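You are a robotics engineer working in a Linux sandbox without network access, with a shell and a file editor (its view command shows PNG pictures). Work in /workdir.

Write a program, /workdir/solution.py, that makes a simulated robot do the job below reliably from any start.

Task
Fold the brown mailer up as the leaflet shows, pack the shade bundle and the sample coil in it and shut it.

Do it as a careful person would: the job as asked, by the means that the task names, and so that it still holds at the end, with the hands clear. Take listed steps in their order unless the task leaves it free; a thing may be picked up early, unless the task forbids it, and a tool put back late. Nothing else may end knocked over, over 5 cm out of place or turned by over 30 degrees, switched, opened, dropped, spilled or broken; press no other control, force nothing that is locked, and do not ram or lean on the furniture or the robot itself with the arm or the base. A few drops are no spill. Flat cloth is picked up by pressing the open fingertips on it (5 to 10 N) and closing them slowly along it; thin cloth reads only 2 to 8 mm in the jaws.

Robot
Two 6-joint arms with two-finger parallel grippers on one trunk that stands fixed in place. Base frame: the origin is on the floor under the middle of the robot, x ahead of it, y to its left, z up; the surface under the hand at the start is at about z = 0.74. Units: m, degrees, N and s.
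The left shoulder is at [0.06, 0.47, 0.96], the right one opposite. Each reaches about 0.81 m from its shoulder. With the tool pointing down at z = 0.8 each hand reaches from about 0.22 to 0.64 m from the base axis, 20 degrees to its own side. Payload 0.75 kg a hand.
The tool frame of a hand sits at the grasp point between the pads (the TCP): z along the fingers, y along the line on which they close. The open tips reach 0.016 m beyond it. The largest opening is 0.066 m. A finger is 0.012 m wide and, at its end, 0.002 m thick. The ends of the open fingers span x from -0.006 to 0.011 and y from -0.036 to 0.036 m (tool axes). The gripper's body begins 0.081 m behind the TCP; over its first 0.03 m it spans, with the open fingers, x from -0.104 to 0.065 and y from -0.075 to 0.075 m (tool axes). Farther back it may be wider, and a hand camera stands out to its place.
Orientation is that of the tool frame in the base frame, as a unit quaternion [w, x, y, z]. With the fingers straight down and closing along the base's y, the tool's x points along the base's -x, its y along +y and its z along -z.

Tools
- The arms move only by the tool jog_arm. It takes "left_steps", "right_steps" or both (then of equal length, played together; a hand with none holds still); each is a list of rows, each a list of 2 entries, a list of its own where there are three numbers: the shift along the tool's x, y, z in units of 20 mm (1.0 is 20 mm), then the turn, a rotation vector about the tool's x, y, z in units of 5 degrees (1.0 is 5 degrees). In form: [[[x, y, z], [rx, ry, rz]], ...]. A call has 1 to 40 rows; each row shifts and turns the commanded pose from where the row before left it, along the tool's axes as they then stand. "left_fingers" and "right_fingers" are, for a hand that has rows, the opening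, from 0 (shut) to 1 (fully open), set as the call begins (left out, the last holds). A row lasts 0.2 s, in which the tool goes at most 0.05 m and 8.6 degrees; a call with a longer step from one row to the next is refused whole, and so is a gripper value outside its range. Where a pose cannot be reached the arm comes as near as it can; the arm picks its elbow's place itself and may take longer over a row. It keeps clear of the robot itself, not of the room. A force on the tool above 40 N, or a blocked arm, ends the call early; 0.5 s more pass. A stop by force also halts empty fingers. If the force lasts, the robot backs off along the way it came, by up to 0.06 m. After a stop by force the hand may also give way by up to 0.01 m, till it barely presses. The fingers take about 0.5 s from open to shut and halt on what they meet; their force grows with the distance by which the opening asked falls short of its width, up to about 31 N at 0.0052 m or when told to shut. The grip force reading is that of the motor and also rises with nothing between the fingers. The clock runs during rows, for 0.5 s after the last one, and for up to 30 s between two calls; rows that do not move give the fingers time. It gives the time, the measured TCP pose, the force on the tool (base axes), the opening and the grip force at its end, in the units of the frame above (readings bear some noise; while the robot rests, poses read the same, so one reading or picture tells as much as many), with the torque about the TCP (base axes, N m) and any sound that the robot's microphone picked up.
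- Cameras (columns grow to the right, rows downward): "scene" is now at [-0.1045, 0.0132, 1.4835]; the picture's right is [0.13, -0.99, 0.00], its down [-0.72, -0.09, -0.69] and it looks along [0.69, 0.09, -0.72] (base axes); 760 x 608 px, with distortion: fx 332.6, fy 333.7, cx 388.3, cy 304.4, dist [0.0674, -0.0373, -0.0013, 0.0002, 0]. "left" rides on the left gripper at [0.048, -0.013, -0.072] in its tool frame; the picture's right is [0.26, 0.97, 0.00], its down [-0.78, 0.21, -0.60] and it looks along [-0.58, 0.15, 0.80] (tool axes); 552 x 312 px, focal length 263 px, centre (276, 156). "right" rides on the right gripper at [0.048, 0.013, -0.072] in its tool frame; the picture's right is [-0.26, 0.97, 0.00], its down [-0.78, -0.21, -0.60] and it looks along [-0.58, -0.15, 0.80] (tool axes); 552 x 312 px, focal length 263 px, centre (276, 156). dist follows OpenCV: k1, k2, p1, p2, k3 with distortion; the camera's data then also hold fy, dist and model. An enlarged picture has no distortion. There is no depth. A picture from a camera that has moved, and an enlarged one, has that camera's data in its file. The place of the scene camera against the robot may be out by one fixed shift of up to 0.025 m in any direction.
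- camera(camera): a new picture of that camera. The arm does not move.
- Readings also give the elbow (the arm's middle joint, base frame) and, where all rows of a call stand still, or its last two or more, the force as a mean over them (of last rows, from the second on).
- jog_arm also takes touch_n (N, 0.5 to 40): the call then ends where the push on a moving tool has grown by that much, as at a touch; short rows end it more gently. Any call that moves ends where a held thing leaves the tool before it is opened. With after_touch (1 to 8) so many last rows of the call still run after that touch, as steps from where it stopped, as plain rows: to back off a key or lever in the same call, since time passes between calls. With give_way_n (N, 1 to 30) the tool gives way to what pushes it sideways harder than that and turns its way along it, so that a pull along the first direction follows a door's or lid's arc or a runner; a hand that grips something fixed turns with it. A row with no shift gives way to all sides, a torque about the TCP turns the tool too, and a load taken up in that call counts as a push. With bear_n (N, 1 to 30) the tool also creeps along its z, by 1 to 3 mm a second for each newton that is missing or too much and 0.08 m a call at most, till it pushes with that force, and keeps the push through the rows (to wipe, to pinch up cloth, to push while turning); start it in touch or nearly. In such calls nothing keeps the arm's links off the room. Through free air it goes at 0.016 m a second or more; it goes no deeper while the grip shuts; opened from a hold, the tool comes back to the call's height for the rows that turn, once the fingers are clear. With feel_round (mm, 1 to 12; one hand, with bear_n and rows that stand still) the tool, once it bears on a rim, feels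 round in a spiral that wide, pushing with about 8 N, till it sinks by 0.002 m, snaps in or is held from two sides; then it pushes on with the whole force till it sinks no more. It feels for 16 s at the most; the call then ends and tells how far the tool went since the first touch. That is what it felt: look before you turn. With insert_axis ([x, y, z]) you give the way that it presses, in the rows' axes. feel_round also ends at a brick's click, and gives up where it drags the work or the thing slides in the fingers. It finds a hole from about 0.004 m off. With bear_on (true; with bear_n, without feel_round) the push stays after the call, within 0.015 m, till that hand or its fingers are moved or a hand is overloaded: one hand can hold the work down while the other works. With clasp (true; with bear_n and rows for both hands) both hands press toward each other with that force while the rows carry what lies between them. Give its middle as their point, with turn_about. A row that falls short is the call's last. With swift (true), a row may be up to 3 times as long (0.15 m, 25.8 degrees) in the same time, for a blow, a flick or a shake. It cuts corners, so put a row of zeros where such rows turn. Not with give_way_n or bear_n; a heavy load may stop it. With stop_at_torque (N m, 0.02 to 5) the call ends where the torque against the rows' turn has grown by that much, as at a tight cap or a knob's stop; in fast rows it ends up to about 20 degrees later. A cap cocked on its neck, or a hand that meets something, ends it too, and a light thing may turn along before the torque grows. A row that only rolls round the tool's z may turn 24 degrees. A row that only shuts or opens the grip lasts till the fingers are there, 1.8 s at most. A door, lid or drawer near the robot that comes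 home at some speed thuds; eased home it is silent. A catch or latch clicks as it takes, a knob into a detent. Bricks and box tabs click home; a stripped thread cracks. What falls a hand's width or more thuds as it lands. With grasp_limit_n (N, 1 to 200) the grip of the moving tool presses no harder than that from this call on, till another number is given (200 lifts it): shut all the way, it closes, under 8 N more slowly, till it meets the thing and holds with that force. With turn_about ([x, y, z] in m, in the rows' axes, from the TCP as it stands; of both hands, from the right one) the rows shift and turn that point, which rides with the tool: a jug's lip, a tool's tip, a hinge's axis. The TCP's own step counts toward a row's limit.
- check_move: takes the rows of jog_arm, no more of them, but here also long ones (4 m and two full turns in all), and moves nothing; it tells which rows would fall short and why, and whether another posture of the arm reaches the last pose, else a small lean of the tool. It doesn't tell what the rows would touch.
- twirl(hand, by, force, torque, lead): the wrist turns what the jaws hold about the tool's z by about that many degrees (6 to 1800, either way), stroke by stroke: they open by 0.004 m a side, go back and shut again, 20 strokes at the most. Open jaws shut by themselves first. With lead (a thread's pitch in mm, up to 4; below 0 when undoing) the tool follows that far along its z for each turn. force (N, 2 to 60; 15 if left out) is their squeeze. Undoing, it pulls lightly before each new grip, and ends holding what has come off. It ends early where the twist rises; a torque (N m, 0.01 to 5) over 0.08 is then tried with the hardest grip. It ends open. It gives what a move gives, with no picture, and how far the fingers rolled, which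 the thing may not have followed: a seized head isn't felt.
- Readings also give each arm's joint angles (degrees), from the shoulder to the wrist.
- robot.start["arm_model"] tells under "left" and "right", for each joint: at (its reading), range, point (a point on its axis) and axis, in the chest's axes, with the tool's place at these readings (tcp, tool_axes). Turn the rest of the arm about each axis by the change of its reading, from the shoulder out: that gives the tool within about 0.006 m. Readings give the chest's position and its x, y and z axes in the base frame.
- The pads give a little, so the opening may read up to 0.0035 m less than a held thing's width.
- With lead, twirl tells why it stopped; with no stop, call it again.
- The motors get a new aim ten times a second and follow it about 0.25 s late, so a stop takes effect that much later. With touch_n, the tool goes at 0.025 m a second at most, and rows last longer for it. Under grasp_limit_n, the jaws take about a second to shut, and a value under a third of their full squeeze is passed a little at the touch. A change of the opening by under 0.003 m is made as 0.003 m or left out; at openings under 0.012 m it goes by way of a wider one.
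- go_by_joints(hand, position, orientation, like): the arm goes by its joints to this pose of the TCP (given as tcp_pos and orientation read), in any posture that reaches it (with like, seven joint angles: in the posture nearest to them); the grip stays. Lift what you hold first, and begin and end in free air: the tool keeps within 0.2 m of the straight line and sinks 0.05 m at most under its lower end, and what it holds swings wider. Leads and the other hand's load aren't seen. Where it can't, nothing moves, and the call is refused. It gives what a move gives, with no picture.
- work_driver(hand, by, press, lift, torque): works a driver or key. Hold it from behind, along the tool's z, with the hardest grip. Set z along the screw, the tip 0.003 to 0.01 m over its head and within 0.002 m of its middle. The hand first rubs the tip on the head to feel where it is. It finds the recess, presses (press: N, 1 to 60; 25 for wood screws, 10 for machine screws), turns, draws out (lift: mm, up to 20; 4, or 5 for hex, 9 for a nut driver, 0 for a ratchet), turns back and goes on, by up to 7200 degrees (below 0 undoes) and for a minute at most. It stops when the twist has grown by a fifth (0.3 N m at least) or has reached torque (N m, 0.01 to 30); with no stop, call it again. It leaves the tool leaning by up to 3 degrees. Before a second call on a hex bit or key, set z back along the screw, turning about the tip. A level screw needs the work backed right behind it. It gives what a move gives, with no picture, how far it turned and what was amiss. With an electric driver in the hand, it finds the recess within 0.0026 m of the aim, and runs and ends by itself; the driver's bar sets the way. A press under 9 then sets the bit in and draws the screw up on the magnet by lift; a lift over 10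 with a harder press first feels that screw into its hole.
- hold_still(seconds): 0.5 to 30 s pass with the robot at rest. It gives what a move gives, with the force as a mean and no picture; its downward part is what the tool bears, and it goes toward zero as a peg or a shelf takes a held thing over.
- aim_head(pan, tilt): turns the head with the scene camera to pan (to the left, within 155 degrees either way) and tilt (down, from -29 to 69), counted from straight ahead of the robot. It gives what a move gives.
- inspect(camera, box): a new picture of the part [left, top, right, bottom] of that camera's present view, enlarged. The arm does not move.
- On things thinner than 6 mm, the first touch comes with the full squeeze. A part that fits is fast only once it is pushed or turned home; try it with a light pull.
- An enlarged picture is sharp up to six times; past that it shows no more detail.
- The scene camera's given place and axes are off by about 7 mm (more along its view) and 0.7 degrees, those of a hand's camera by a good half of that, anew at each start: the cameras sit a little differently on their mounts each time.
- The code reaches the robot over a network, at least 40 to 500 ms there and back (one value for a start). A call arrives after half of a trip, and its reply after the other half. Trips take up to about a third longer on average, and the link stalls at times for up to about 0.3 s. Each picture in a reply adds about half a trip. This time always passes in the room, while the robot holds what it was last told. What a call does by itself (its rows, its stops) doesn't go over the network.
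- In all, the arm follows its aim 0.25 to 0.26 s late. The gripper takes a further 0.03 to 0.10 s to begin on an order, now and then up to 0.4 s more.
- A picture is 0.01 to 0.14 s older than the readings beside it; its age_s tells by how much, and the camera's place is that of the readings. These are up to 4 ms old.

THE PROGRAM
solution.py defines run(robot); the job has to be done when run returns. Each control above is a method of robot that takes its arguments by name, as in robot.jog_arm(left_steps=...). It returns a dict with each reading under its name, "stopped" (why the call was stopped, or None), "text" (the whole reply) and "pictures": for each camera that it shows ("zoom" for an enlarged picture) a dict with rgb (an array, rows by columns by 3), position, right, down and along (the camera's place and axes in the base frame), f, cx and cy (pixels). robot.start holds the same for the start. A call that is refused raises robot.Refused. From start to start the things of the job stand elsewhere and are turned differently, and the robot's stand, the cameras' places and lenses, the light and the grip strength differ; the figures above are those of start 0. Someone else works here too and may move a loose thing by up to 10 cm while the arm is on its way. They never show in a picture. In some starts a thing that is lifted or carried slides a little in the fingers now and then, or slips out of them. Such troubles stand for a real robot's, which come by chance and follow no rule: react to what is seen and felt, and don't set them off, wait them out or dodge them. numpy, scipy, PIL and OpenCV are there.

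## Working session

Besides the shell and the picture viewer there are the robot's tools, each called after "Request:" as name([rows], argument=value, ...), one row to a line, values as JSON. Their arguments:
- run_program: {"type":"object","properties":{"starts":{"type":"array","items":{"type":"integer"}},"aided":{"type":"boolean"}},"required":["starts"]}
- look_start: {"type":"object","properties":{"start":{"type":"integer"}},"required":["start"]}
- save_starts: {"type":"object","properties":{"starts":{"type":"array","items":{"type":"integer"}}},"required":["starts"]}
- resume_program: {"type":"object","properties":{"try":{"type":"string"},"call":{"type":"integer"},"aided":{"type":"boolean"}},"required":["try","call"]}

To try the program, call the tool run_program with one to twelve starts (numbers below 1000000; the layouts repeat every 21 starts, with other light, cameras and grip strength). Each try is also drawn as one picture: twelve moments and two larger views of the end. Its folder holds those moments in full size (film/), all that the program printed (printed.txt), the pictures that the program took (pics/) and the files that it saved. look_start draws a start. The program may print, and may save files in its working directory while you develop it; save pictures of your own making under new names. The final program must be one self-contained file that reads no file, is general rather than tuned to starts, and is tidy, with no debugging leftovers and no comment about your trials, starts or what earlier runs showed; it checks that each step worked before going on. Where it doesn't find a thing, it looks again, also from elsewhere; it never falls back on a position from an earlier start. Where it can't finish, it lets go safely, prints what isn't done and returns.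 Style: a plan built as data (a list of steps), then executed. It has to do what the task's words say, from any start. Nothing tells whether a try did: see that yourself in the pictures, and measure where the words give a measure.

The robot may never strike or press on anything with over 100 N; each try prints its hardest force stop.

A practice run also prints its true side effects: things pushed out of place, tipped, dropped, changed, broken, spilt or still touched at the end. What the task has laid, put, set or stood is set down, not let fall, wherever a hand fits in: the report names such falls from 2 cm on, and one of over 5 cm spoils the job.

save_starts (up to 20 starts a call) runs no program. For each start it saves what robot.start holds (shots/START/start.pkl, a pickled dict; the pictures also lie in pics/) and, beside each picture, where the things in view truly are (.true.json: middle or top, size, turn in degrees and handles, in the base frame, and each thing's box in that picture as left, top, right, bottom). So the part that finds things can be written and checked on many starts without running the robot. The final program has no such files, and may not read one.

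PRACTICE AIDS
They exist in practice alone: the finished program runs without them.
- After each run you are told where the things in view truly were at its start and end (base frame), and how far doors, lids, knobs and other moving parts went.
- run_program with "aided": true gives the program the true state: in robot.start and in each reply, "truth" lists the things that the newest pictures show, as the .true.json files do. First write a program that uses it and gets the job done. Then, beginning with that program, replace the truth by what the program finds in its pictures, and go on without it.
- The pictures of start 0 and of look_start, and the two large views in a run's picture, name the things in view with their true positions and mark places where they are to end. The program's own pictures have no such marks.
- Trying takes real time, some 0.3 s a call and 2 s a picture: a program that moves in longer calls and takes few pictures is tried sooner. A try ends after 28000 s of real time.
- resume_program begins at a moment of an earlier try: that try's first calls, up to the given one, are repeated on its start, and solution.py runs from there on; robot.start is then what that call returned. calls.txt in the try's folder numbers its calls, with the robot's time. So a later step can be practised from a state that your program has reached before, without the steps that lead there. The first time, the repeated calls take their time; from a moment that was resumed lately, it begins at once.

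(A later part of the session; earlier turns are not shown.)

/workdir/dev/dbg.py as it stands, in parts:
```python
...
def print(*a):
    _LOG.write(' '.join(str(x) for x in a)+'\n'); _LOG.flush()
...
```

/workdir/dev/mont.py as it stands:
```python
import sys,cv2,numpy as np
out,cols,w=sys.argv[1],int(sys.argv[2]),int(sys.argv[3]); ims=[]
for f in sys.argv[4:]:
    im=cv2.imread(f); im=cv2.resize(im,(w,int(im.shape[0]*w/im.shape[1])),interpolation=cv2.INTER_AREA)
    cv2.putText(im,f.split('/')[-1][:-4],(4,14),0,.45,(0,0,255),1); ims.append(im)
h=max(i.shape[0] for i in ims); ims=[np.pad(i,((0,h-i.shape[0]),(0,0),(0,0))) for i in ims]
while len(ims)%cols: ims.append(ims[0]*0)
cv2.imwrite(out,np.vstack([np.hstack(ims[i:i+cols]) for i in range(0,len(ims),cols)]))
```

View /workdir/pics/m.png

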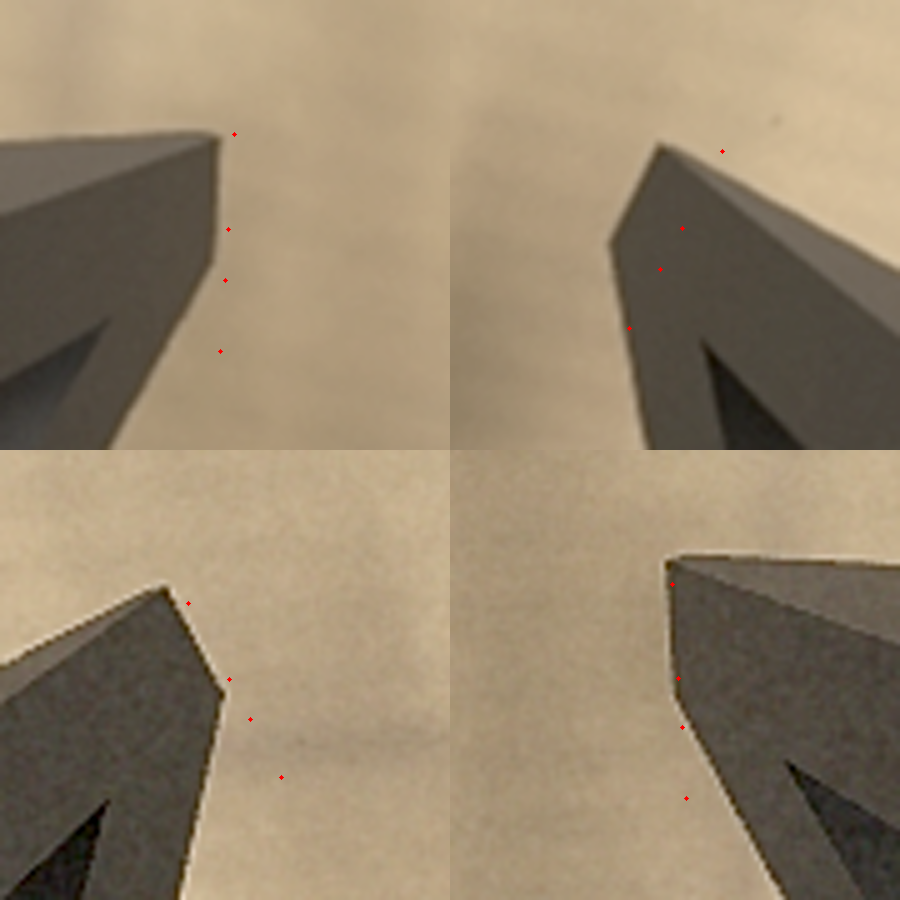

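```bash
cd /workdir; ls; wc -l dev/*.py
```

```text
dev
last.sh
pics
runs
shots
solution.py
start0
   88 dev/arm.py
   38 dev/base.py
   41 dev/dbg.py
   25 dev/e1.py
   15 dev/e2.py
   40 dev/e3.py
    9 dev/e4.py
   28 dev/e5.py
    8 dev/e6.py
   18 dev/e7.py
   28 dev/fitb.py
   26 dev/fitc.py
   16 dev/fitk.py
   59 dev/model.py
    8 dev/mont.py
    6 dev/reach.py
   18 dev/rect.py
   15 dev/rect2.py
   58 dev/see.py
   46 dev/t1.py
   15 dev/t2.py
  605 total
```

```bash
cd /workdir; cat dev/base.py dev/arm.py dev/dbg.py
```

```text
import time
import numpy as np
from scipy.spatial.transform import Rotation as Rot
np.set_printoptions(precision=4,suppress=True,linewidth=200)
def q2R(q): return Rot.from_quat([q[1],q[2],q[3],q[0]]).as_matrix()
def R2q(R):
    x,y,z,w=Rot.from_matrix(R).as_quat(); return [float(w),float(x),float(y),float(z)]
def unit(v): v=np.asarray(v,float); return v/np.linalg.norm(v)
def frame(z,y):
    z=unit(z); y=np.asarray(y,float); y=unit(y-z*(y@z)); return np.c_[np.cross(y,z),y,z]
class Kin:
    """Forward and inverse kinematics of one arm, from the robot's arm model."""
    def __init__(self,start,side):
        m=start['arm_model'][side]; k=[0,1,3,4,5,6]
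        C=np.array(start['chest axes']).T; c=np.array(start['chest position'])
        self.q0=np.radians(m['at'])[k]; self.lim=np.radians(m['range'])[k]
        self.pt=np.array(m['point'])[k]@C.T+c; self.ax=np.array(m['axis'])[k]@C.T
        self.ax/=np.linalg.norm(self.ax,axis=1)[:,None]
        self.p0=C@np.array(m['tcp'])+c; self.R0=Rot.from_matrix(C@np.array(m['tool_axes']).T).as_matrix()
    def fk(self,q):
        Rs=Rot.from_rotvec(self.ax*(q-self.q0)[:,None]).as_matrix()
        R=np.eye(3); t=np.zeros(3); P=[];A=[]
        for i in range(6):
            P.append(R@self.pt[i]+t); A.append(R@self.ax[i])
            t=t+R@(self.pt[i]-Rs[i]@self.pt[i]); R=R@Rs[i]
        return R@self.p0+t,R@self.R0,np.array(P),np.array(A)
    def jac(self,q):
        p,R,P,A=self.fk(q); return np.r_[np.cross(A,p-P).T,A.T]
    def ik(self,p,R,q,it=40):
        q=np.array(q,float)
        for _ in range(it):
            p1,R1,P,A=self.fk(q)
            e=np.r_[p-p1,.2*Rot.from_matrix(R@R1.T).as_rotvec()]
            if np.linalg.norm(e)<1e-4: break
            J=np.r_[np.cross(A,p1-P).T,.2*A.T]
            d=np.linalg.solve(J.T@J+1e-4*np.eye(6),J.T@e)
            q=np.clip(q+d*min(1,.4/np.abs(d).max()),self.lim[:,0],self.lim[:,1])
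        return q,np.linalg.norm(e)
REC=[]
TIP=np.array([.004,0,.016])
SIDES=('left','right')
UP=np.array([0,0,1.])
SAG=np.radians([0,1.138,1.081,4.2,2.7,0]); FRICTION=np.radians([.247,.673,.40,.14,.1,.32])
STIFF=np.array([80,350,270,80,80,14.])
def rotvec(R): return Rot.from_matrix(R).as_rotvec()
def turn(v): return Rot.from_rotvec(v).as_matrix()
class Arm:
    def __init__(self,start,side):
        self.side=side; self.fs=1; self.pt=TIP; self.trim=np.zeros(3); self.off=np.zeros(3); self.kin=Kin(start,side); self.read(start)
        self.dir=np.zeros(6); self.push=np.zeros(3); self.give=np.zeros(6)
    def read(self,r):
        s=self.side
        self.R=q2R(r[s+'_orientation']); self.p=np.array(r[s+'_tcp_pos'])
        self.q=np.radians(r[s+'_joint angles'])[[0,1,3,4,5,6]]
        self.tip=self.p+self.R@self.pt+self.off; self.F=np.array(r[s+'_ft_force']); self.gap=r[s+'_finger_gap']
    def weight(self,q):
        p,R,P,A=self.kin.fk(q); w=np.zeros(6)
        for c,m,n in ((P[2],.8,2),(P[4],.6,3),(p-R[:,2]*.1,1.2,6)): w[:n]-=m*np.cross(A[:n],c-P[:n])[:,2]
        return w
    def use(self,pt):
        pt=np.asarray(pt,float); self.aim=(self.aim[0]+self.aim[1]@(pt-self.pt),self.aim[1]); self.tip=self.tip+self.R@(pt-self.pt); self.pt=pt
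    def path(self,way,step):
        p,R=self.aim; f=self.push; n=[]
        for p1,R1,f1 in way:
            n.append(max(1,int(np.ceil(max(np.linalg.norm(p1-p)/step,np.linalg.norm(rotvec(R.T@R1))/np.radians(5),np.linalg.norm(f1-f)/4))))); p,R,f=p1,R1,f1
        return n
    def rows(self,way,counts):
        p,R=self.aim; rows=[]; q=self.qa; f=self.push
        for (p1,R1,f1),n in zip(way,counts):
            w=rotvec(R.T@R1)
            for k in range(1,n+1):
                Rk=R@turn(w*k/n); tip=p+(p1-p)*k/n-self.off+self.trim
                q1,e=self.kin.ik(tip-Rk@self.pt,Rk,q)
                if e>1e-3 or np.abs(q1-q).max()>.35: raise RuntimeError('IK trouble %s %s %s'%(self.side,e,np.degrees(q1)))
                _,_,P,A=self.kin.fk(q1); give=np.cross(A,tip-P)@(f+(f1-f)*k/n)/STIFF
                self.dir=np.clip(self.dir+(q1+give-q-self.give)/np.radians(.1),-1,1); q=q1; self.give=give
                w_=self.weight(q); fric=FRICTION.copy(); fric[1]*=max(.4,abs(w_[1]-give[1]*STIFF[1]/12))
                pc,Rc,_,_=self.kin.fk(q-SAG*w_+fric*self.dir*self.fs+give)
                rows.append([list(self.cmd[1].T@(pc-self.cmd[0])/.02),list(np.degrees(rotvec(self.cmd[1].T@Rc))/5)])
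                self.cmd=(pc,Rc)
            p,R,f=p1,R1,f1
        self.aim=(p,R); self.qa=q; self.push=f
        return rows
class Rig:
    def __init__(self,robot):
        self.robot=robot; self.arm={h:Arm(robot.start,h) for h in SIDES}; self.last=robot.start; self.n=0
        for a in self.arm.values():
            a.cmd=a.kin.fk(a.q-SAG*a.weight(a.q))[:2]; a.aim=(a.tip,a.R); a.qa=a.q
    def call(self,name,**k):
        r=getattr(self.robot,name)(**k); self.n+=1
        if 'left_tcp_pos' in r:
            self.last=r
            for a in self.arm.values(): a.read(r)
        if r.get('stopped'):
            for a in self.arm.values():
                if a.side+'_steps' in k: a.cmd=(a.p,a.R); a.aim=(a.tip,a.R); a.qa=a.q; a.push=np.zeros(3); a.give=np.zeros(6)
        snd=[l for l in r['text'].split('\n') if not l.startswith(('left_','right_','time_s','chest','head pan','taken','left joints','right joints','stops so far')) and 'times; it has' not in l]
        if snd: print('  [%d]'%self.n,' | '.join(snd)[:200])
        return r
    def jump(self,h,tip,R,like=None):
        a=self.arm[h]; p=np.asarray(tip)-R@a.pt-a.off
        k={} if like is None else {'like':like}
        self.call('go_by_joints',hand=h,position=list(p),orientation=R2q(R),**k)
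        a.trim=np.zeros(3); a.cmd=(p,R); a.aim=(np.asarray(tip,float),R); a.qa=a.kin.ik(p,R,a.q)[0]; a.push=np.zeros(3); a.give=np.zeros(6)
    def move(self,step=.02,grip={},rest=0,**ways):
        ways={h:[(np.asarray(w[0],float),w[1],np.asarray(w[2] if len(w)>2 else (0,0,0),float)) for w in ws] for h,ws in ways.items()}
        counts=np.max([self.arm[h].path(w,step) for h,w in ways.items()],axis=0)
        rows={h:self.arm[h].rows(w,counts)+[[[0,0,0],[0,0,0]]]*rest for h,w in ways.items()}
        for i in range(0,sum(counts)+rest,40):
            k={h+'_steps':rr[i:i+40] for h,rr in rows.items()}
            k.update({h+'_fingers':g for h,g in grip.items()})
            r=self.call('jog_arm',**k)
            if r['stopped']: break
        return r
    def grip(self,**g):
        k={}
        for h,v in g.items(): k[h+'_steps']=[[[0,0,0],[0,0,0]]]*3; k[h+'_fingers']=v
        return self.call('jog_arm',**k)
    def touch(self,h,p,R,f=5):
        a=self.arm[h]; p=np.array(p)
        self.move(**{h:[(p+UP*.016,R),(p+UP*.008,R)]}); a.trim+=a.aim[0]-a.tip; f0=a.F[2]
        for i in range(5):
            self.move(step=.004,**{h:[(p,R),(p,R,-UP*f)]})
            if a.F[2]-f0>f*.6 and a.tip[2]>p[2]-.002: break
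            p[2]=min(p[2],a.tip[2])
        return a.tip[2]
_LOG=open('log.txt','w')
def print(*a):
    _LOG.write(' '.join(str(x) for x in a)+'\n'); _LOG.flush()
SHORT={'front wall':'F','back wall':'B','lid':'Lid','tuck flap':'T'}
for _s in('left','right'):
    for _n,_k in(('front ear','fe'),('back ear','be'),('outer wall','o'),('wall top','t'),('inner wall','i'),('lid wing','w')): SHORT[_s+' '+_n]=_s[0].upper()+_k
def truth(r): return {t['name']:t for t in r.get('truth',[])}
def angles(r):
    T=truth(r); m=T.get('brown mailer')
    s='' if m is None else 'M%s %s t%s '%(m['centre'],m['yaw'],m['tilt'])
    return s+' '.join('%s=%.0f'%(k,T['brown mailer '+n]['now']) for n,k in SHORT.items() if 'brown mailer '+n in T and abs(T['brown mailer '+n]['now'])>.5)
def mframe(r):
    m=truth(r)['brown mailer']; return np.array([*m['centre'][:2],.74]),turn([0,0,np.radians(m['yaw'])])
def say(g,tag,h):
    a=g.arm[h]; print('[%d]'%g.n,tag,h[0],'tip',(a.tip*1e3).round(1),'err',((a.tip-a.aim[0])*1e3).round(1),'F',a.F,angles(g.last))
def lean(d,tilt,y):
    """Tool leaning toward the level direction d by tilt degrees."""
    t=np.radians(tilt); return frame(-unit(d)*np.sin(t)-np.array([0,0,np.cos(t)]),y)

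def zoom(g,p,w=130):
    c=g.scene; d=np.asarray(p)-c['position']; z=d@c['along']; u=c['cx']+c['f']*(d@c['right'])/z; v=c['cy']+c['f']*(d@c['down'])/z
    return g.call('inspect',camera='scene',box=[int(u-w/2),int(v-w*.4),int(u+w/2),int(v+w*.4)])
def now(g,n): return truth(g.last).get('brown mailer '+n,{}).get('now',-99)
def hold(g,h,p,R,f):
    z=g.touch(h,p,R); p=np.array(p); p[2]=min(z,p[2]); g.move(**{h:[(p,R,f)]}); say(g,'hold',h); return p
def lift(g,h,hinge,d,r,R,name,top=25,pre=7,tan=2):
    a=g.arm[h]; Z=UP
    e=hinge+d*r; e[2]=.74
    g.move(**{h:[(e+d*.008+Z*.02,R)]})
    z0=g.touch(h,e+d*.007,R); e[2]=z0+.0006; say(g,'z0 %.4f'%z0,h)
    for x,f in ((7,0),(4,0),(2,0),(0,0),(0,pre/2),(0,pre)):
        g.move(**{h:[(e+d*x/1e3,R,-d*f)]}); a.trim[2]+=.7*(a.aim[0]-a.tip)[2]
    say(g,'in',h)
    for t in np.radians(np.linspace(0,top,7)[1:]):
        u=d*np.cos(t)+Z*np.sin(t); n=-d*np.sin(t)+Z*np.cos(t)
        g.move(step=.004,**{h:[(e-d*r+r*u,R,-u*pre+n*tan)]}); say(g,'up %.0f'%np.degrees(t),h)
        if t>.1 and now(g,name)<1.5: return False
    return True
def arc(hinge,d,r,t0,t1,R,back=.0015,tan=0):
    Z=UP
    return [(hinge+r*(d*np.cos(t)+Z*np.sin(t))+back*(d*np.sin(t)-Z*np.cos(t)),R,tan*(-d*np.sin(t)+Z*np.cos(t))) for t in np.radians(np.linspace(t0,t1,int(abs(t1-t0)/6)+2))]
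```

```bash
cd /workdir; cat dev/model.py dev/see.py dev/t1.py dev/e3.py
```

```text
CARD = .0028


def mirrored(half):
    return half + [(-x, y) for x, y in half[::-1]]


def panel_table():
    """Panels of the flat blank in mm: name -> (parent, point on the crease, outward direction, outline)."""
    ear = [(90, 54), (133, 54.3), (137, 58.5), (137, 91.5), (112.5, 106.3), (90, 107.5)]
    wing = [(82.2, 112.5), (88, 113.5), (97, 116.5), (106, 122), (116, 131), (124, 141.5), (131.7, 154), (131.7, 185.5), (82.2, 203)]
    panels = {
        'base': (None, None, None, mirrored([(93.3, -51.5), (93.3, 51.5)])),
        'front': ('base', (0, -51.5), (0, -1), mirrored([(4, -99), (9, -103), (10.5, -108.7), (90, -108.7), (90, -51.5)])),
        'back': ('base', (0, 51.5), (0, 1), mirrored([(90, 51.5), (90, 110.3)])),
        'lid': ('back', (0, 110.3), (0, 1), mirrored([(82.2, 110.3), (82.2, 210)])),
        'tuck': ('lid', (0, 210), (0, 1), mirrored([(77.5, 210), (77.5, 243), (75, 253), (70, 259), (63, 262.5), (57, 263.5)]))}
    for s, side in ((-1, 'left'), (1, 'right')):
        for name, parent, x, outline in (
                ('front ear', 'front', 90, [(x, -y) for x, y in ear]),
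                ('back ear', 'back', 90, ear),
                ('wing', 'lid', 82.2, wing),
                ('outer', 'base', 93.3, [(93.3, -52.3), (152.3, -52.3), (152.3, 52.3), (93.3, 52.3)]),
                ('top', side + ' outer', 152.3, [(152.3, -48.5), (159.1, -48.5), (159.1, 48.5), (152.3, 48.5)]),
                ('inner', side + ' top', 159.1, [(159.1, -48.5), (215.6, -45.7), (215.6, 45.7), (159.1, 48.5)])):
            panels[side + ' ' + name] = (parent, (s * x, 0), (s, 0), [(s * x, y) for x, y in outline])
    return panels


PANELS = panel_table()


class Mailer:
    """Place (x, y, yaw in degrees) and crease angles of the mailer."""

    def __init__(self, x, y, yaw, angles=()):
        self.state = {'x': x, 'y': y, 'yaw': yaw, **{name: 0. for name in PANELS if name != 'base'}, **dict(angles)}

    def changed(self, changes):
        return Mailer(0, 0, 0, {**self.state, **changes})

    @property
    def axes(self):
        return turn(UP * np.radians(self.state['yaw']))

    def at(self, x, y, z=0):
        """Base-frame point for mailer coordinates in mm, z counted from the table."""
        return np.array([self.state['x'], self.state['y'], TABLE]) + self.axes @ np.array([x, y, z]) / 1e3

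    def frames(self):
        """Rotation and shift that carry each panel's flat coordinates (m, from the card's middle) to the base frame."""
        out = {'base': (self.axes, self.at(0, 0) + UP * CARD / 2)}
        for name, (parent, point, way, _) in PANELS.items():
            if parent:
                R, t = out[parent]
                fold = turn(np.array([way[1], -way[0], 0]) * np.radians(self.state[name]))
                point = np.array([*point, 0]) / 1e3
                out[name] = (R @ fold, t + R @ (point - fold @ point))
        return out
def project(view, points):
    d = points - view['position']
    z = np.maximum(d @ view['along'], .01)
    x, y = d @ view['right'] / z, d @ view['down'] / z
    if 'dist' in view:
        k1, k2, p1, p2, k3 = view['dist']
        r = np.minimum(x * x + y * y, 2.5)
        s = 1 + r * (k1 + r * (k2 + r * k3))
        x, y = x * s + 2 * p1 * x * y + p2 * (r + 2 * x * x), y * s + p1 * (r + 2 * y * y) + 2 * p2 * x * y
    return np.stack([view['cx'] + view['f'] * x, view['cy'] + view.get('fy', view['f']) * y], -1)


def sample(image, uv, border=0):
    uv = uv.astype(np.float32)
    return cv2.remap(image, uv[..., 0], uv[..., 1], cv2.INTER_LINEAR, borderValue=border)


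def shifted(view, change):
    """The view with its camera shifted (m) and turned (rad), in base axes."""
    R = turn(change[3:])
    return {**view, 'position': view['position'] + change[:3], **{k: R @ view[k] for k in ('right', 'down', 'along')}}


def rim_points(spacing):
    rims = {}
    for name, (_, _, _, outline) in PANELS.items():
        corners = np.array(outline, float)
        sign = np.sign(np.sum(corners[:, 0] * np.roll(corners[:, 1], -1) - corners[:, 1] * np.roll(corners[:, 0], -1)))
        points, outward = [], []
        for a, b in zip(corners, np.roll(corners, -1, 0)):
            n = int(round(np.linalg.norm(b - a) / spacing))
            for k in range(n):
                points.append(a + (b - a) * (k + .5) / n)
                outward.append(sign * unit([b[1] - a[1], a[0] - b[0]]))
        rims[name] = [np.pad(np.array(v), ((0, 0), (0, 1))) / 1e3 for v in (corners, points, outward)]
    return rims


RIMS = rim_points(5)


def outline(mailer, view):
    """Picture places of all panels' corners, rim points and points 1 mm outside those, on the faces that the camera sees."""
    corners, points, beyond = [], [], []
    for name, (R, t) in mailer.frames().items():
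        c, p, n = RIMS[name]
        t = t + R[:, 2] * CARD / 2 * np.sign((view['position'] - t - R @ c[0]) @ R[:, 2])
        corners.append(c @ R.T + t)
        points.append(p @ R.T + t)
        beyond.append((p + n) @ R.T + t)
    return [project(view, c) for c in corners], project(view, np.vstack(points)), project(view, np.vstack(beyond))


def silhouette(corners, shape):
    mask = np.zeros(shape[:2], np.uint8)
    for c in corners:
        cv2.fillPoly(mask, [np.round(np.clip(c, -3e3, 3e3) * 8).astype(np.int32)], 1, shift=3)
    return mask
import pickle,cv2,sys
from scipy.optimize import least_squares
TABLE=.74
for f in 'base arm model see'.split(): exec(open('dev/%s.py'%f).read())
def cardness(view):
    rgb=cv2.GaussianBlur(view['rgb'].astype(np.float32),(0,0),.8)+3
    warm=np.log(rgb[...,0]/rgb[...,2]); lum=rgb.mean(2); bright=lum>55
    v=warm[bright]; lo,hi=np.percentile(v,[3,97])
    for _ in range(8): lo,hi=np.median(v[v<(lo+hi)/2]),np.median(v[v>=(lo+hi)/2])
    card=np.clip((warm-lo)/(hi-lo),0,1)*np.clip((lum-35)/25,0,1)
    dark=cv2.dilate(cv2.morphologyEx((~bright).astype(np.uint8),cv2.MORPH_OPEN,np.ones((7,7))),np.ones((5,5)))
    return card.astype(np.float32),(1-dark).astype(np.float32)
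def matches(m,view,card,known,reach):
    corners,p,b=outline(m,view); ahead=np.roll(p,-1,0)-p; n=b-p; L=np.linalg.norm(n,axis=1); n/=L[:,None]+1e-9
    mask=silhouette(corners,card.shape)
    k=np.arange(-reach-3,reach+4); uv=p[:,None]+n[:,None]*k[None,:,None]
    free=(sample(mask,p[:,None]+n[:,None]*np.array([2.5,5])[None,:,None])==0).all(1)
    c=sample(card,uv); kn=sample(known,uv)
    step=(c[:,:-6]+c[:,1:-5]+c[:,2:-4]-c[:,4:-2]-c[:,5:-1]-c[:,6:])/3*(kn[:,:-6]*kn[:,6:]>.99)
    i=np.argmax(step*(1-.4*np.abs(k[3:-3])/reach),1); r=np.arange(len(p)); ii=np.clip(i,1,2*reach-1)
    s0,s1,s2=step[r,ii-1],step[r,ii],step[r,ii+1]; off=ii-reach+np.clip((s2-s0)/(2*(2*s1-s0-s2)+1e-6),-1,1)
    ok=free&(step[r,i]>.45)
    return ok,p+n*off[:,None],n
def fitcam(m,view,prior=(.03,.1),reaches=(40,30,20,12,8,5,3)):
    card,known=cardness(view); x=np.zeros(6)
    for reach in reaches:
        ok,t,n=matches(m,shifted(view,x),card,known,reach)
        f=lambda x:np.r_[((outline(m,shifted(view,x))[1]-t)*n).sum(1)[ok],x[:3]/prior[0],x[3:]/prior[1]]
        s=least_squares(f,x,loss='cauchy',f_scale=reach/4,x_scale=.01); x=s.x
    return x,ok.sum(),np.median(np.abs(s.fun))
def draw(m,view):
    im=view['rgb'][...,::-1].copy()
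    for c in outline(m,view)[0]: cv2.polylines(im,[np.round(np.clip(c,-3e3,3e3)*8).astype(np.int32)],True,(0,0,255),1,cv2.LINE_AA,3)
    return im
def exact(T):
    T={t['name']:t for t in T}; m=T['brown mailer']; return Mailer(*m['centre'][:2],m['yaw'])
if __name__=='__main__':
  np.set_printoptions(precision=1)
  for st in (2,5,12):
    D,T=pickle.load(open('runs/029_start%d/D.pkl'%st,'rb')); m=exact(T); ims=[]
    x,n,e=fitcam(m,D[1][1],reaches=(60,50,40,30,20,12,8,5,3)); print(st,'scene',x[:3]*1e3,np.degrees(x[3:]),n,e)
    for d in D[6:]:
        v=d[1]; x,n,e=fitcam(m,v); tip=d[2]+d[3]@TIP; true=v['position']+x[:3]+turn(x[3:])@(tip-v['position'])
        print(d[0],np.degrees(d[4]).round(0),'tip err',(true-tip)*1e3,'rot',np.degrees(x[3:]),'tool',(true-tip)@d[3]*1e3,np.degrees(x[3:])@d[3],n,'%.2f'%e); ims.append(cv2.resize(draw(m,shifted(v,x)),(276,156),interpolation=cv2.INTER_AREA))
    ims+=[ims[0]*0]*2
    if st==5: cv2.imwrite('pics/m.png',np.vstack([np.hstack(ims[i:i+4]) for i in range(0,16,4)]))
def run(robot):
    g=Rig(robot); c,M=mframe(robot.start); W=lambda x,y,z:c+M@np.array([x,y,z])/1e3
    X,Y,Z=M.T; h='right'; x0=-30
    g.grip(left=0,right=1); a=g.arm['right']; a.use((.004,-a.gap/2,.016)); print(a.gap)
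    RL=lean(Y,42,Y); RR=lean(-Y,8,Y)
    g.jump('left',W(x0,40,60),RL); g.jump('right',W(x0,-130,60),RR)
    g.call('aim_head',pan=-5,tilt=55)
    g.scene=g.call('camera',camera='scene')['pictures']['scene']
    hold(g,'left',W(x0,35,3),RL,-Z*22-Y*4)
    pre,tan=14,5
    c,M=mframe(g.last); X,Y,Z=M.T; d=-Y; r=.0585
    e=W(x0,-110,0)
    g.move(right=[(e+d*.016+Z*.02,RR),(e+d*.012+Z*.008,RR)]); say(g,'above',h)
    g.move(right=[(e+d*.008+Z*.001,RR),(e+d*.008+Z*.001,RR,-Z*5)]); say(g,'down',h); e[2]=a.tip[2]
    for x,f,fz in ((4,3,4),(0,4,4),(0,8,3),(0,pre,2)):
        g.move(**{h:[(e+d*x/1e3,RR,-d*f-Z*fz)]}); say(g,'in',h)
    for ts,p in (((10,20),14),((30,),15)):
        way=[]
        for t in np.radians(ts):
            u=d*np.cos(t)+Z*np.sin(t); n=-d*np.sin(t)+Z*np.cos(t); way.append((e-d*r+r*u,RR,-u*p+n*tan))
        g.move(step=.02,right=way); say(g,'up',h)
    if now(g,'front wall')<5: return
    g.move(right=[(a.tip+d*.02,RR)]); say(g,'rel',h); a.trim[:]=0
    g.grip(right=.4); a.use((.004,-a.gap/2,.016)); R2=lean(-Y,20,Y)
    c,M=mframe(g.last); e=W(x0,-110,2)
    g.move(right=[(e+d*.016+Z*.02,R2),(e+d*.008+Z*.006,R2),(e+d*.003,R2),(e-d*.002,R2,-d*6)]); say(g,'under',h)
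    for ts,p in (((10,20),8),((30,40),7),((50,60),4)):
        way=[]
        for t in np.radians(ts):
            u=d*np.cos(t)+Z*np.sin(t); n=-d*np.sin(t)+Z*np.cos(t); way.append((e-d*r+(r-.002-t*.012)*u-n*.004,R2,-u*p+n*tan))
        g.move(step=.02,right=way); say(g,'up',h)
    R2=lean(-Y,15,Y); z=35
    for t in (60,75,90,105,120,135):
        y=-51.5-z/np.tan(np.radians(t))-2
        g.move(step=.01,right=[(W(x0,y,z),R2,Y*8)]); say(g,'push %d'%t,h)
        g.move(step=.01,right=[(W(x0,y-30,z-8),R2)]); say(g,'rel',h)
        if t==120: zoom(g,W(0,-30,0),140)
    g.call('hold_still',seconds=10); say(g,'wait',h)
    g.call('hold_still',seconds=30); say(g,'wait',h)
    g.call('aim_head',pan=150,tilt=0); g.call('camera',camera='scene')
```

View /workdir/start0/pics/000_scene.png

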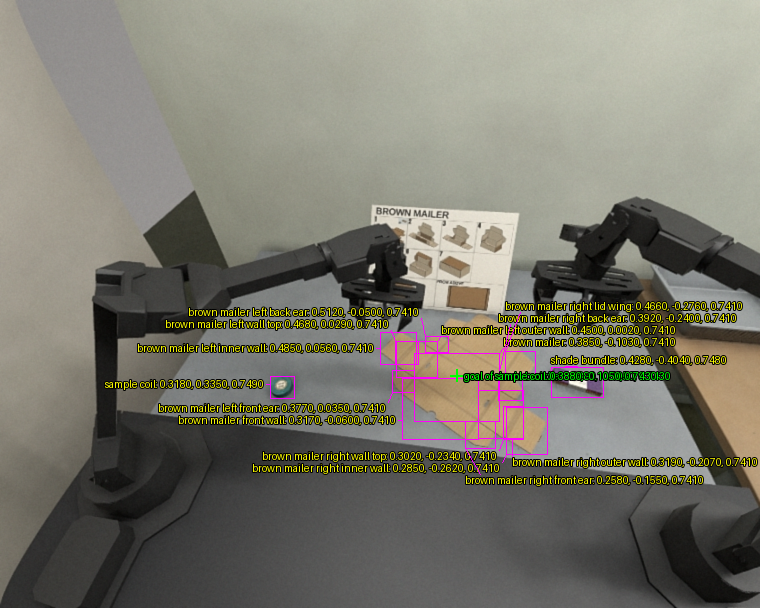

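```bash
cd /workdir; ls pics | head -80; ls runs | tail -20; cat start0/pics/000_scene.json; python3 - <<'E'
import json,glob
T=json.load(open(glob.glob('shots/2/pics/*scene*.true.json')[0] if glob.glob('shots/2/pics/*scene*.true.json') else glob.glob('shots/2/*.true.json')[0]))
for t in (T if isinstance(T,list) else T.get('things',T)): print(t)
E
```

```text
m.png
rect.png
013_start9
014_start2
015_start2
016_start9
017_start9
018_start9
019_start9
020_start9
021_start9
022_start2
022_start9
023_start9
024_start9
025_start9
026_start9
027_start9
028_start9
029_start12
029_start2
029_start5
{"position": [-0.1045, 0.0132, 1.4835], "right": [0.1273, -0.9919, 0.0], "down": [-0.7151, -0.0918, -0.693], "along": [0.6873, 0.0882, -0.721], "f": 332.6, "cx": 388.3, "cy": 304.4, "fy": 333.7, "dist": [0.0674, -0.0373, -0.0013, 0.0002, 0], "model": "radial", "age_s": 0.047}{'name': 'brown mailer', 'centre': [0.341, -0.035, 0.741], 'size': [0.186, 0.103, 0.003], 'yaw': -90.0, 'tilt': 0, 'foot_top_z': [0.74, 0.743], 'box': [386, 385, 476, 439]}
{'name': 'shade bundle', 'centre': [0.622, -0.321, 0.748], 'size': [0.11, 0.041, 0.017], 'yaw': -50.0, 'tilt': 0, 'foot_top_z': [0.74, 0.757], 'box': [526, 310, 566, 341]}
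{'name': 'brown mailer inside', 'top': [0.345, -0.035, 0.743], 'size': [0.142, 0.076], 'yaw': -90.0}
{'name': 'sample coil', 'centre': [0.448, 0.323, 0.749], 'size': [0.054, 0.054, 0.018], 'yaw': 30.0, 'tilt': 0, 'foot_top_z': [0.74, 0.758], 'box': [273, 341, 297, 363]}
{'name': 'brown mailer right inner wall', 'centre': [0.342, -0.223, 0.741], 'handles': [[0.342, -0.244, 0.741]], 'moves': 'turns', 'axis': [-1.0, 0.0, 0.0], 'pivot': [0.342, -0.194, 0.741], 'now': -0.0, 'shut_open': [90.0, 0.0], 'box': [504, 399, 538, 445]}
{'name': 'brown mailer right wall top', 'centre': [0.342, -0.191, 0.741], 'moves': 'turns', 'axis': [-1.0, 0.0, 0.0], 'pivot': [0.342, -0.187, 0.741], 'now': -0.0, 'shut_open': [90.0, 0.0], 'box': [502, 398, 509, 442]}
{'name': 'brown mailer right outer wall', 'centre': [0.342, -0.158, 0.741], 'moves': 'turns', 'axis': [-1.0, 0.0, 0.0], 'pivot': [0.342, -0.128, 0.741], 'now': -0.0, 'shut_open': [90.0, 0.0], 'box': [474, 394, 506, 443]}
{'name': 'brown mailer right back ear', 'centre': [0.421, -0.147, 0.741], 'handles': [[0.417, -0.164, 0.741]], 'moves': 'turns', 'axis': [-1.0, 0.0, 0.0], 'pivot': [0.423, -0.125, 0.741], 'now': 0.0, 'shut_open': [90.0, 0.0], 'box': [472, 373, 494, 396]}
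{'name': 'brown mailer left wall top', 'centre': [0.341, 0.121, 0.741], 'moves': 'turns', 'axis': [1.0, 0.0, 0.0], 'pivot': [0.341, 0.117, 0.741], 'now': -0.0, 'shut_open': [90.0, 0.0], 'box': [355, 382, 366, 423]}
{'name': 'brown mailer right front ear', 'centre': [0.262, -0.147, 0.741], 'handles': [[0.266, -0.164, 0.741]], 'moves': 'turns', 'axis': [-1.0, 0.0, 0.0], 'pivot': [0.26, -0.125, 0.741], 'now': -0.0, 'shut_open': [90.0, 0.0], 'box': [475, 440, 500, 468]}
{'name': 'brown mailer left inner wall', 'centre': [0.341, 0.153, 0.741], 'handles': [[0.341, 0.174, 0.741]], 'moves': 'turns', 'axis': [1.0, 0.0, 0.0], 'pivot': [0.341, 0.124, 0.741], 'now': -0.0, 'shut_open': [90.0, 0.0], 'box': [329, 381, 363, 422]}
{'name': 'brown mailer left outer wall', 'centre': [0.341, 0.088, 0.741], 'moves': 'turns', 'axis': [1.0, 0.0, 0.0], 'pivot': [0.341, 0.058, 0.741], 'now': -0.0, 'shut_open': [90.0, 0.0], 'box': [358, 381, 392, 428]}
{'name': 'brown mailer left front ear', 'centre': [0.262, 0.077, 0.741], 'handles': [[0.265, 0.094, 0.741]], 'moves': 'turns', 'axis': [1.0, 0.0, 0.0], 'pivot': [0.26, 0.055, 0.741], 'now': -0.0, 'shut_open': [90.0, 0.0], 'box': [362, 426, 387, 455]}
{'name': 'brown mailer left back ear', 'centre': [0.421, 0.078, 0.741], 'handles': [[0.417, 0.095, 0.741]], 'moves': 'turns', 'axis': [1.0, 0.0, 0.0], 'pivot': [0.423, 0.055, 0.741], 'now': 0.0, 'shut_open': [90.0, 0.0], 'box': [373, 363, 396, 384]}
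{'name': 'brown mailer right lid wing', 'centre': [0.502, -0.138, 0.741], 'handles': [[0.513, -0.159, 0.741]], 'moves': 'turns', 'axis': [-1.0, 0.0, 0.0], 'pivot': [0.5, -0.117, 0.741], 'now': 0.0, 'shut_open': [90.0, 0.0], 'box': [468, 341, 489, 371]}
{'name': 'brown mailer back wall', 'centre': [0.423, -0.035, 0.741], 'moves': 'turns', 'axis': [0.0, -1.0, 0.0], 'pivot': [0.393, -0.035, 0.741], 'now': -0.0, 'shut_open': [90.0, 0.0], 'box': [393, 363, 473, 394]}
```

```bash
cd /workdir; ls runs | head -20; ls runs/001*/pics runs/002*/pics runs/003*/pics 2>/dev/null | head -60; ls runs/025_start9 runs/025_start9/film runs/025_start9/pics; cat runs/025_start9/log.txt | head -60
```

```text
002_start0
003_start2
004_start2
005_start2
005_start5
006_start2
007_start2
008_start2
009_start9
010_start9
011_start9
012_start7
013_start9
014_start2
015_start2
016_start9
017_start9
018_start9
019_start9
020_start9
runs/002_start0/pics:
000_left.json
000_left.png
000_right.json
000_right.png
000_scene.json
000_scene.png
003_scene.json
003_scene.png
004_zoom.json
004_zoom.png
005_zoom.json
005_zoom.png
006_zoom.json
006_zoom.png
007_zoom.json
007_zoom.png
008_zoom.json
008_zoom.png

runs/003_start2/pics:
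000_left.json
000_left.png
000_right.json
000_right.png
000_scene.json
000_scene.png
runs/025_start9:
calls.txt
film
film.png
log.txt
pics
printed.txt
solution.py

runs/025_start9/film:
00_0s.png
01_5s.png
02_7s.png
03_18s.png
04_24s.png
05_29s.png
06_35s.png
07_42s.png
08_47s.png
09_90s.png
10_93s.png
11_93s.png

runs/025_start9/pics:
000_left.json
000_left.png
000_right.json
000_right.png
000_scene.json
000_scene.png
006_scene.json
006_scene.png
040_zoom.json
040_zoom.png
049_scene.json
049_scene.png
0.066
[8] hold l tip [372.6  17.4 742.2] err [-0.4  0.3 -0. ] F [-1.9  8.1 19.9] M[0.375, -0.029, 0.741] -38.0 t0 
[9] above r tip [ 276.5 -107.6  748.1] err [ 0.2 -1.   0.1] F [-2.1 -3.2  1. ] M[0.375, -0.029, 0.741] -38.0 t0 
[10] down r tip [ 278.2 -105.6  741.8] err [-0.5 -2.1  0.8] F [-1.1 -2.   6.5] M[0.375, -0.029, 0.741] -38.0 t0 
[11] in r tip [ 280.6 -102.4  741.8] err [-0.6 -2.   0. ] F [-4.6 -7.5  3.9] M[0.375, -0.029, 0.741] -38.0 t0 
[12] in r tip [283.8 -97.6 742.2] err [ 0.2 -0.4  0.3] F [-6.4 -9.4  6. ] M[0.375, -0.029, 0.741] -38.0 t0 
[13] in r tip [284.4 -97.3 742. ] err [ 0.8 -0.1  0.1] F [-7.  -9.  -1.5] M[0.375, -0.029, 0.741] -38.0 t0 
[14] in r tip [285.2 -97.2 742.3] err [ 1.5 -0.   0.5] F [ -8.1 -11.4  -1.6] M[0.376, -0.029, 0.741] -38.0 t0 
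[15] up r tip [287.5 -95.6 757.8] err [ 1.6 -1.2 -4. ] F [ -8.7 -11.1  -5.2] M[0.376, -0.028, 0.742] -37.0 t0 F=15
[16] up r tip [291.8 -92.3 765.9] err [ 3.4 -1.3 -5.2] F [-2.4 -2.8 -5.1] M[0.378, -0.028, 0.741] -37.0 t0 F=10
[17] rel r tip [ 280.  -108.4  765.3] err [ 0.4 -0.4 -0.6] F [ 2.6  3.8 -3.1] M[0.378, -0.028, 0.741] -37.0 t0 F=4
[19] under r tip [288.5 -96.5 743.9] err [-0.6 -0.3  1.9] F [ -8.9 -12.3  10. ] M[0.378, -0.028, 0.741] -37.0 t0 F=4
[20] up r tip [290.4 -94.8 752. ] err [-2.4 -3.3 -4.2] F [ -8.3 -10.   -4.1] M[0.378, -0.028, 0.741] -37.0 t0 F=14
[21] up r tip [300.2 -82.7 767.7] err [ 0.6  0.  -2.2] F [-5.3 -5.2 -4.1] M[0.378, -0.028, 0.742] -37.0 t0 F=41
[22] up r tip [309.4 -70.7 777.5] err [ 1.2  1.1 -0.5] F [-6.6 -7.9  1.4] M[0.378, -0.028, 0.741] -37.0 t0 F=59
[23] push 60 r tip [313.5 -64.1 777.6] err [3.8 4.7 2.6] F [-6.7 -8.1  2. ] M[0.378, -0.028, 0.741] -37.0 t0 F=68
[24] rel r tip [290.8 -92.5 767.8] err [-0.9  0.2  0.8] F [ 1.8  5.  -2. ] M[0.378, -0.028, 0.741] -37.0 t0 F=32
[25] push 75 r tip [316.9 -58.8 777.4] err [0.7 1.4 2.4] F [ -5.8 -10.1   2.6] M[0.378, -0.028, 0.741] -37.0 t0 F=75
[26] rel r tip [297.5 -83.9 767.2] err [-0.7  0.2  0.2] F [ 2.5  4.9 -2.9] M[0.378, -0.028, 0.741] -37.0 t0 F=40
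[27] push 90 r tip [324.  -50.2 776. ] err [2.2 2.5 1. ] F [ -6.7 -10.4   1.8] M[0.378, -0.028, 0.741] -37.0 t0 F=93
[28] rel r tip [304.8 -75.6 767. ] err [ 1.   1.1 -0. ] F [ 4.2  3.8 -2.6] M[0.378, -0.028, 0.741] -37.0 t0 F=52
[29] push 105 r tip [326.6 -45.6 773.6] err [-0.9 -0.4 -1.4] F [ -7.7 -10.3   0.4] M[0.378, -0.028, 0.742] -37.0 t0 F=103
[30] rel r tip [309.2 -68.7 766.5] err [-0.3  0.4 -0.5] F [ 3.   4.4 -2.2] M[0.378, -0.028, 0.741] -37.0 t0 F=60
[31] push 120 r tip [335.9 -33.8 775.1] err [1.9 2.7 0.1] F [-6.4 -9.   1.8] M[0.378, -0.028, 0.741] -37.0 t0 F=126
[32] rel r tip [317.3 -59.8 767.1] err [1.3 0.7 0.1] F [ 3.2  4.1 -2.4] M[0.378, -0.028, 0.741] -37.0 t0 F=71
[34] push 135 r tip [343.3 -24.7 775.3] err [0.4 0.  0.3] F [-10.1 -13.7   4.1] M[0.378, -0.028, 0.741] -37.0 t0 F=138 Lfe=-4 Rfe=-4
[35] rel r tip [326.7 -46.9 769.6] err [1.8 1.8 2.6] F [1.4 3.6 0. ] M[0.378, -0.028, 0.741] -37.0 t0 F=105 Lfe=-1 Rfe=-1
[36] wait r tip [325.  -48.6 769. ] err [0.2 0.1 2. ] F [ 1.2  0.2 -1.2] M[0.378, -0.028, 0.741] -37.0 t0 F=100 Lfe=-1 Rfe=-1
[37] wait r tip [324.2 -49.9 769.3] err [-0.6 -1.3  2.3] F [-0.3 -1.9 -1.1] M[0.378, -0.028, 0.741] -37.0 t0 F=98 Lfe=-1 Rfe=-1
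```

```bash
cd /workdir; python3 dev/mont.py pics/m.png 2 760 runs/002_start0/pics/004_zoom.png runs/002_start0/pics/005_zoom.png runs/002_start0/pics/006_zoom.png runs/002_start0/pics/007_zoom.png
```

```text
(no output)
```

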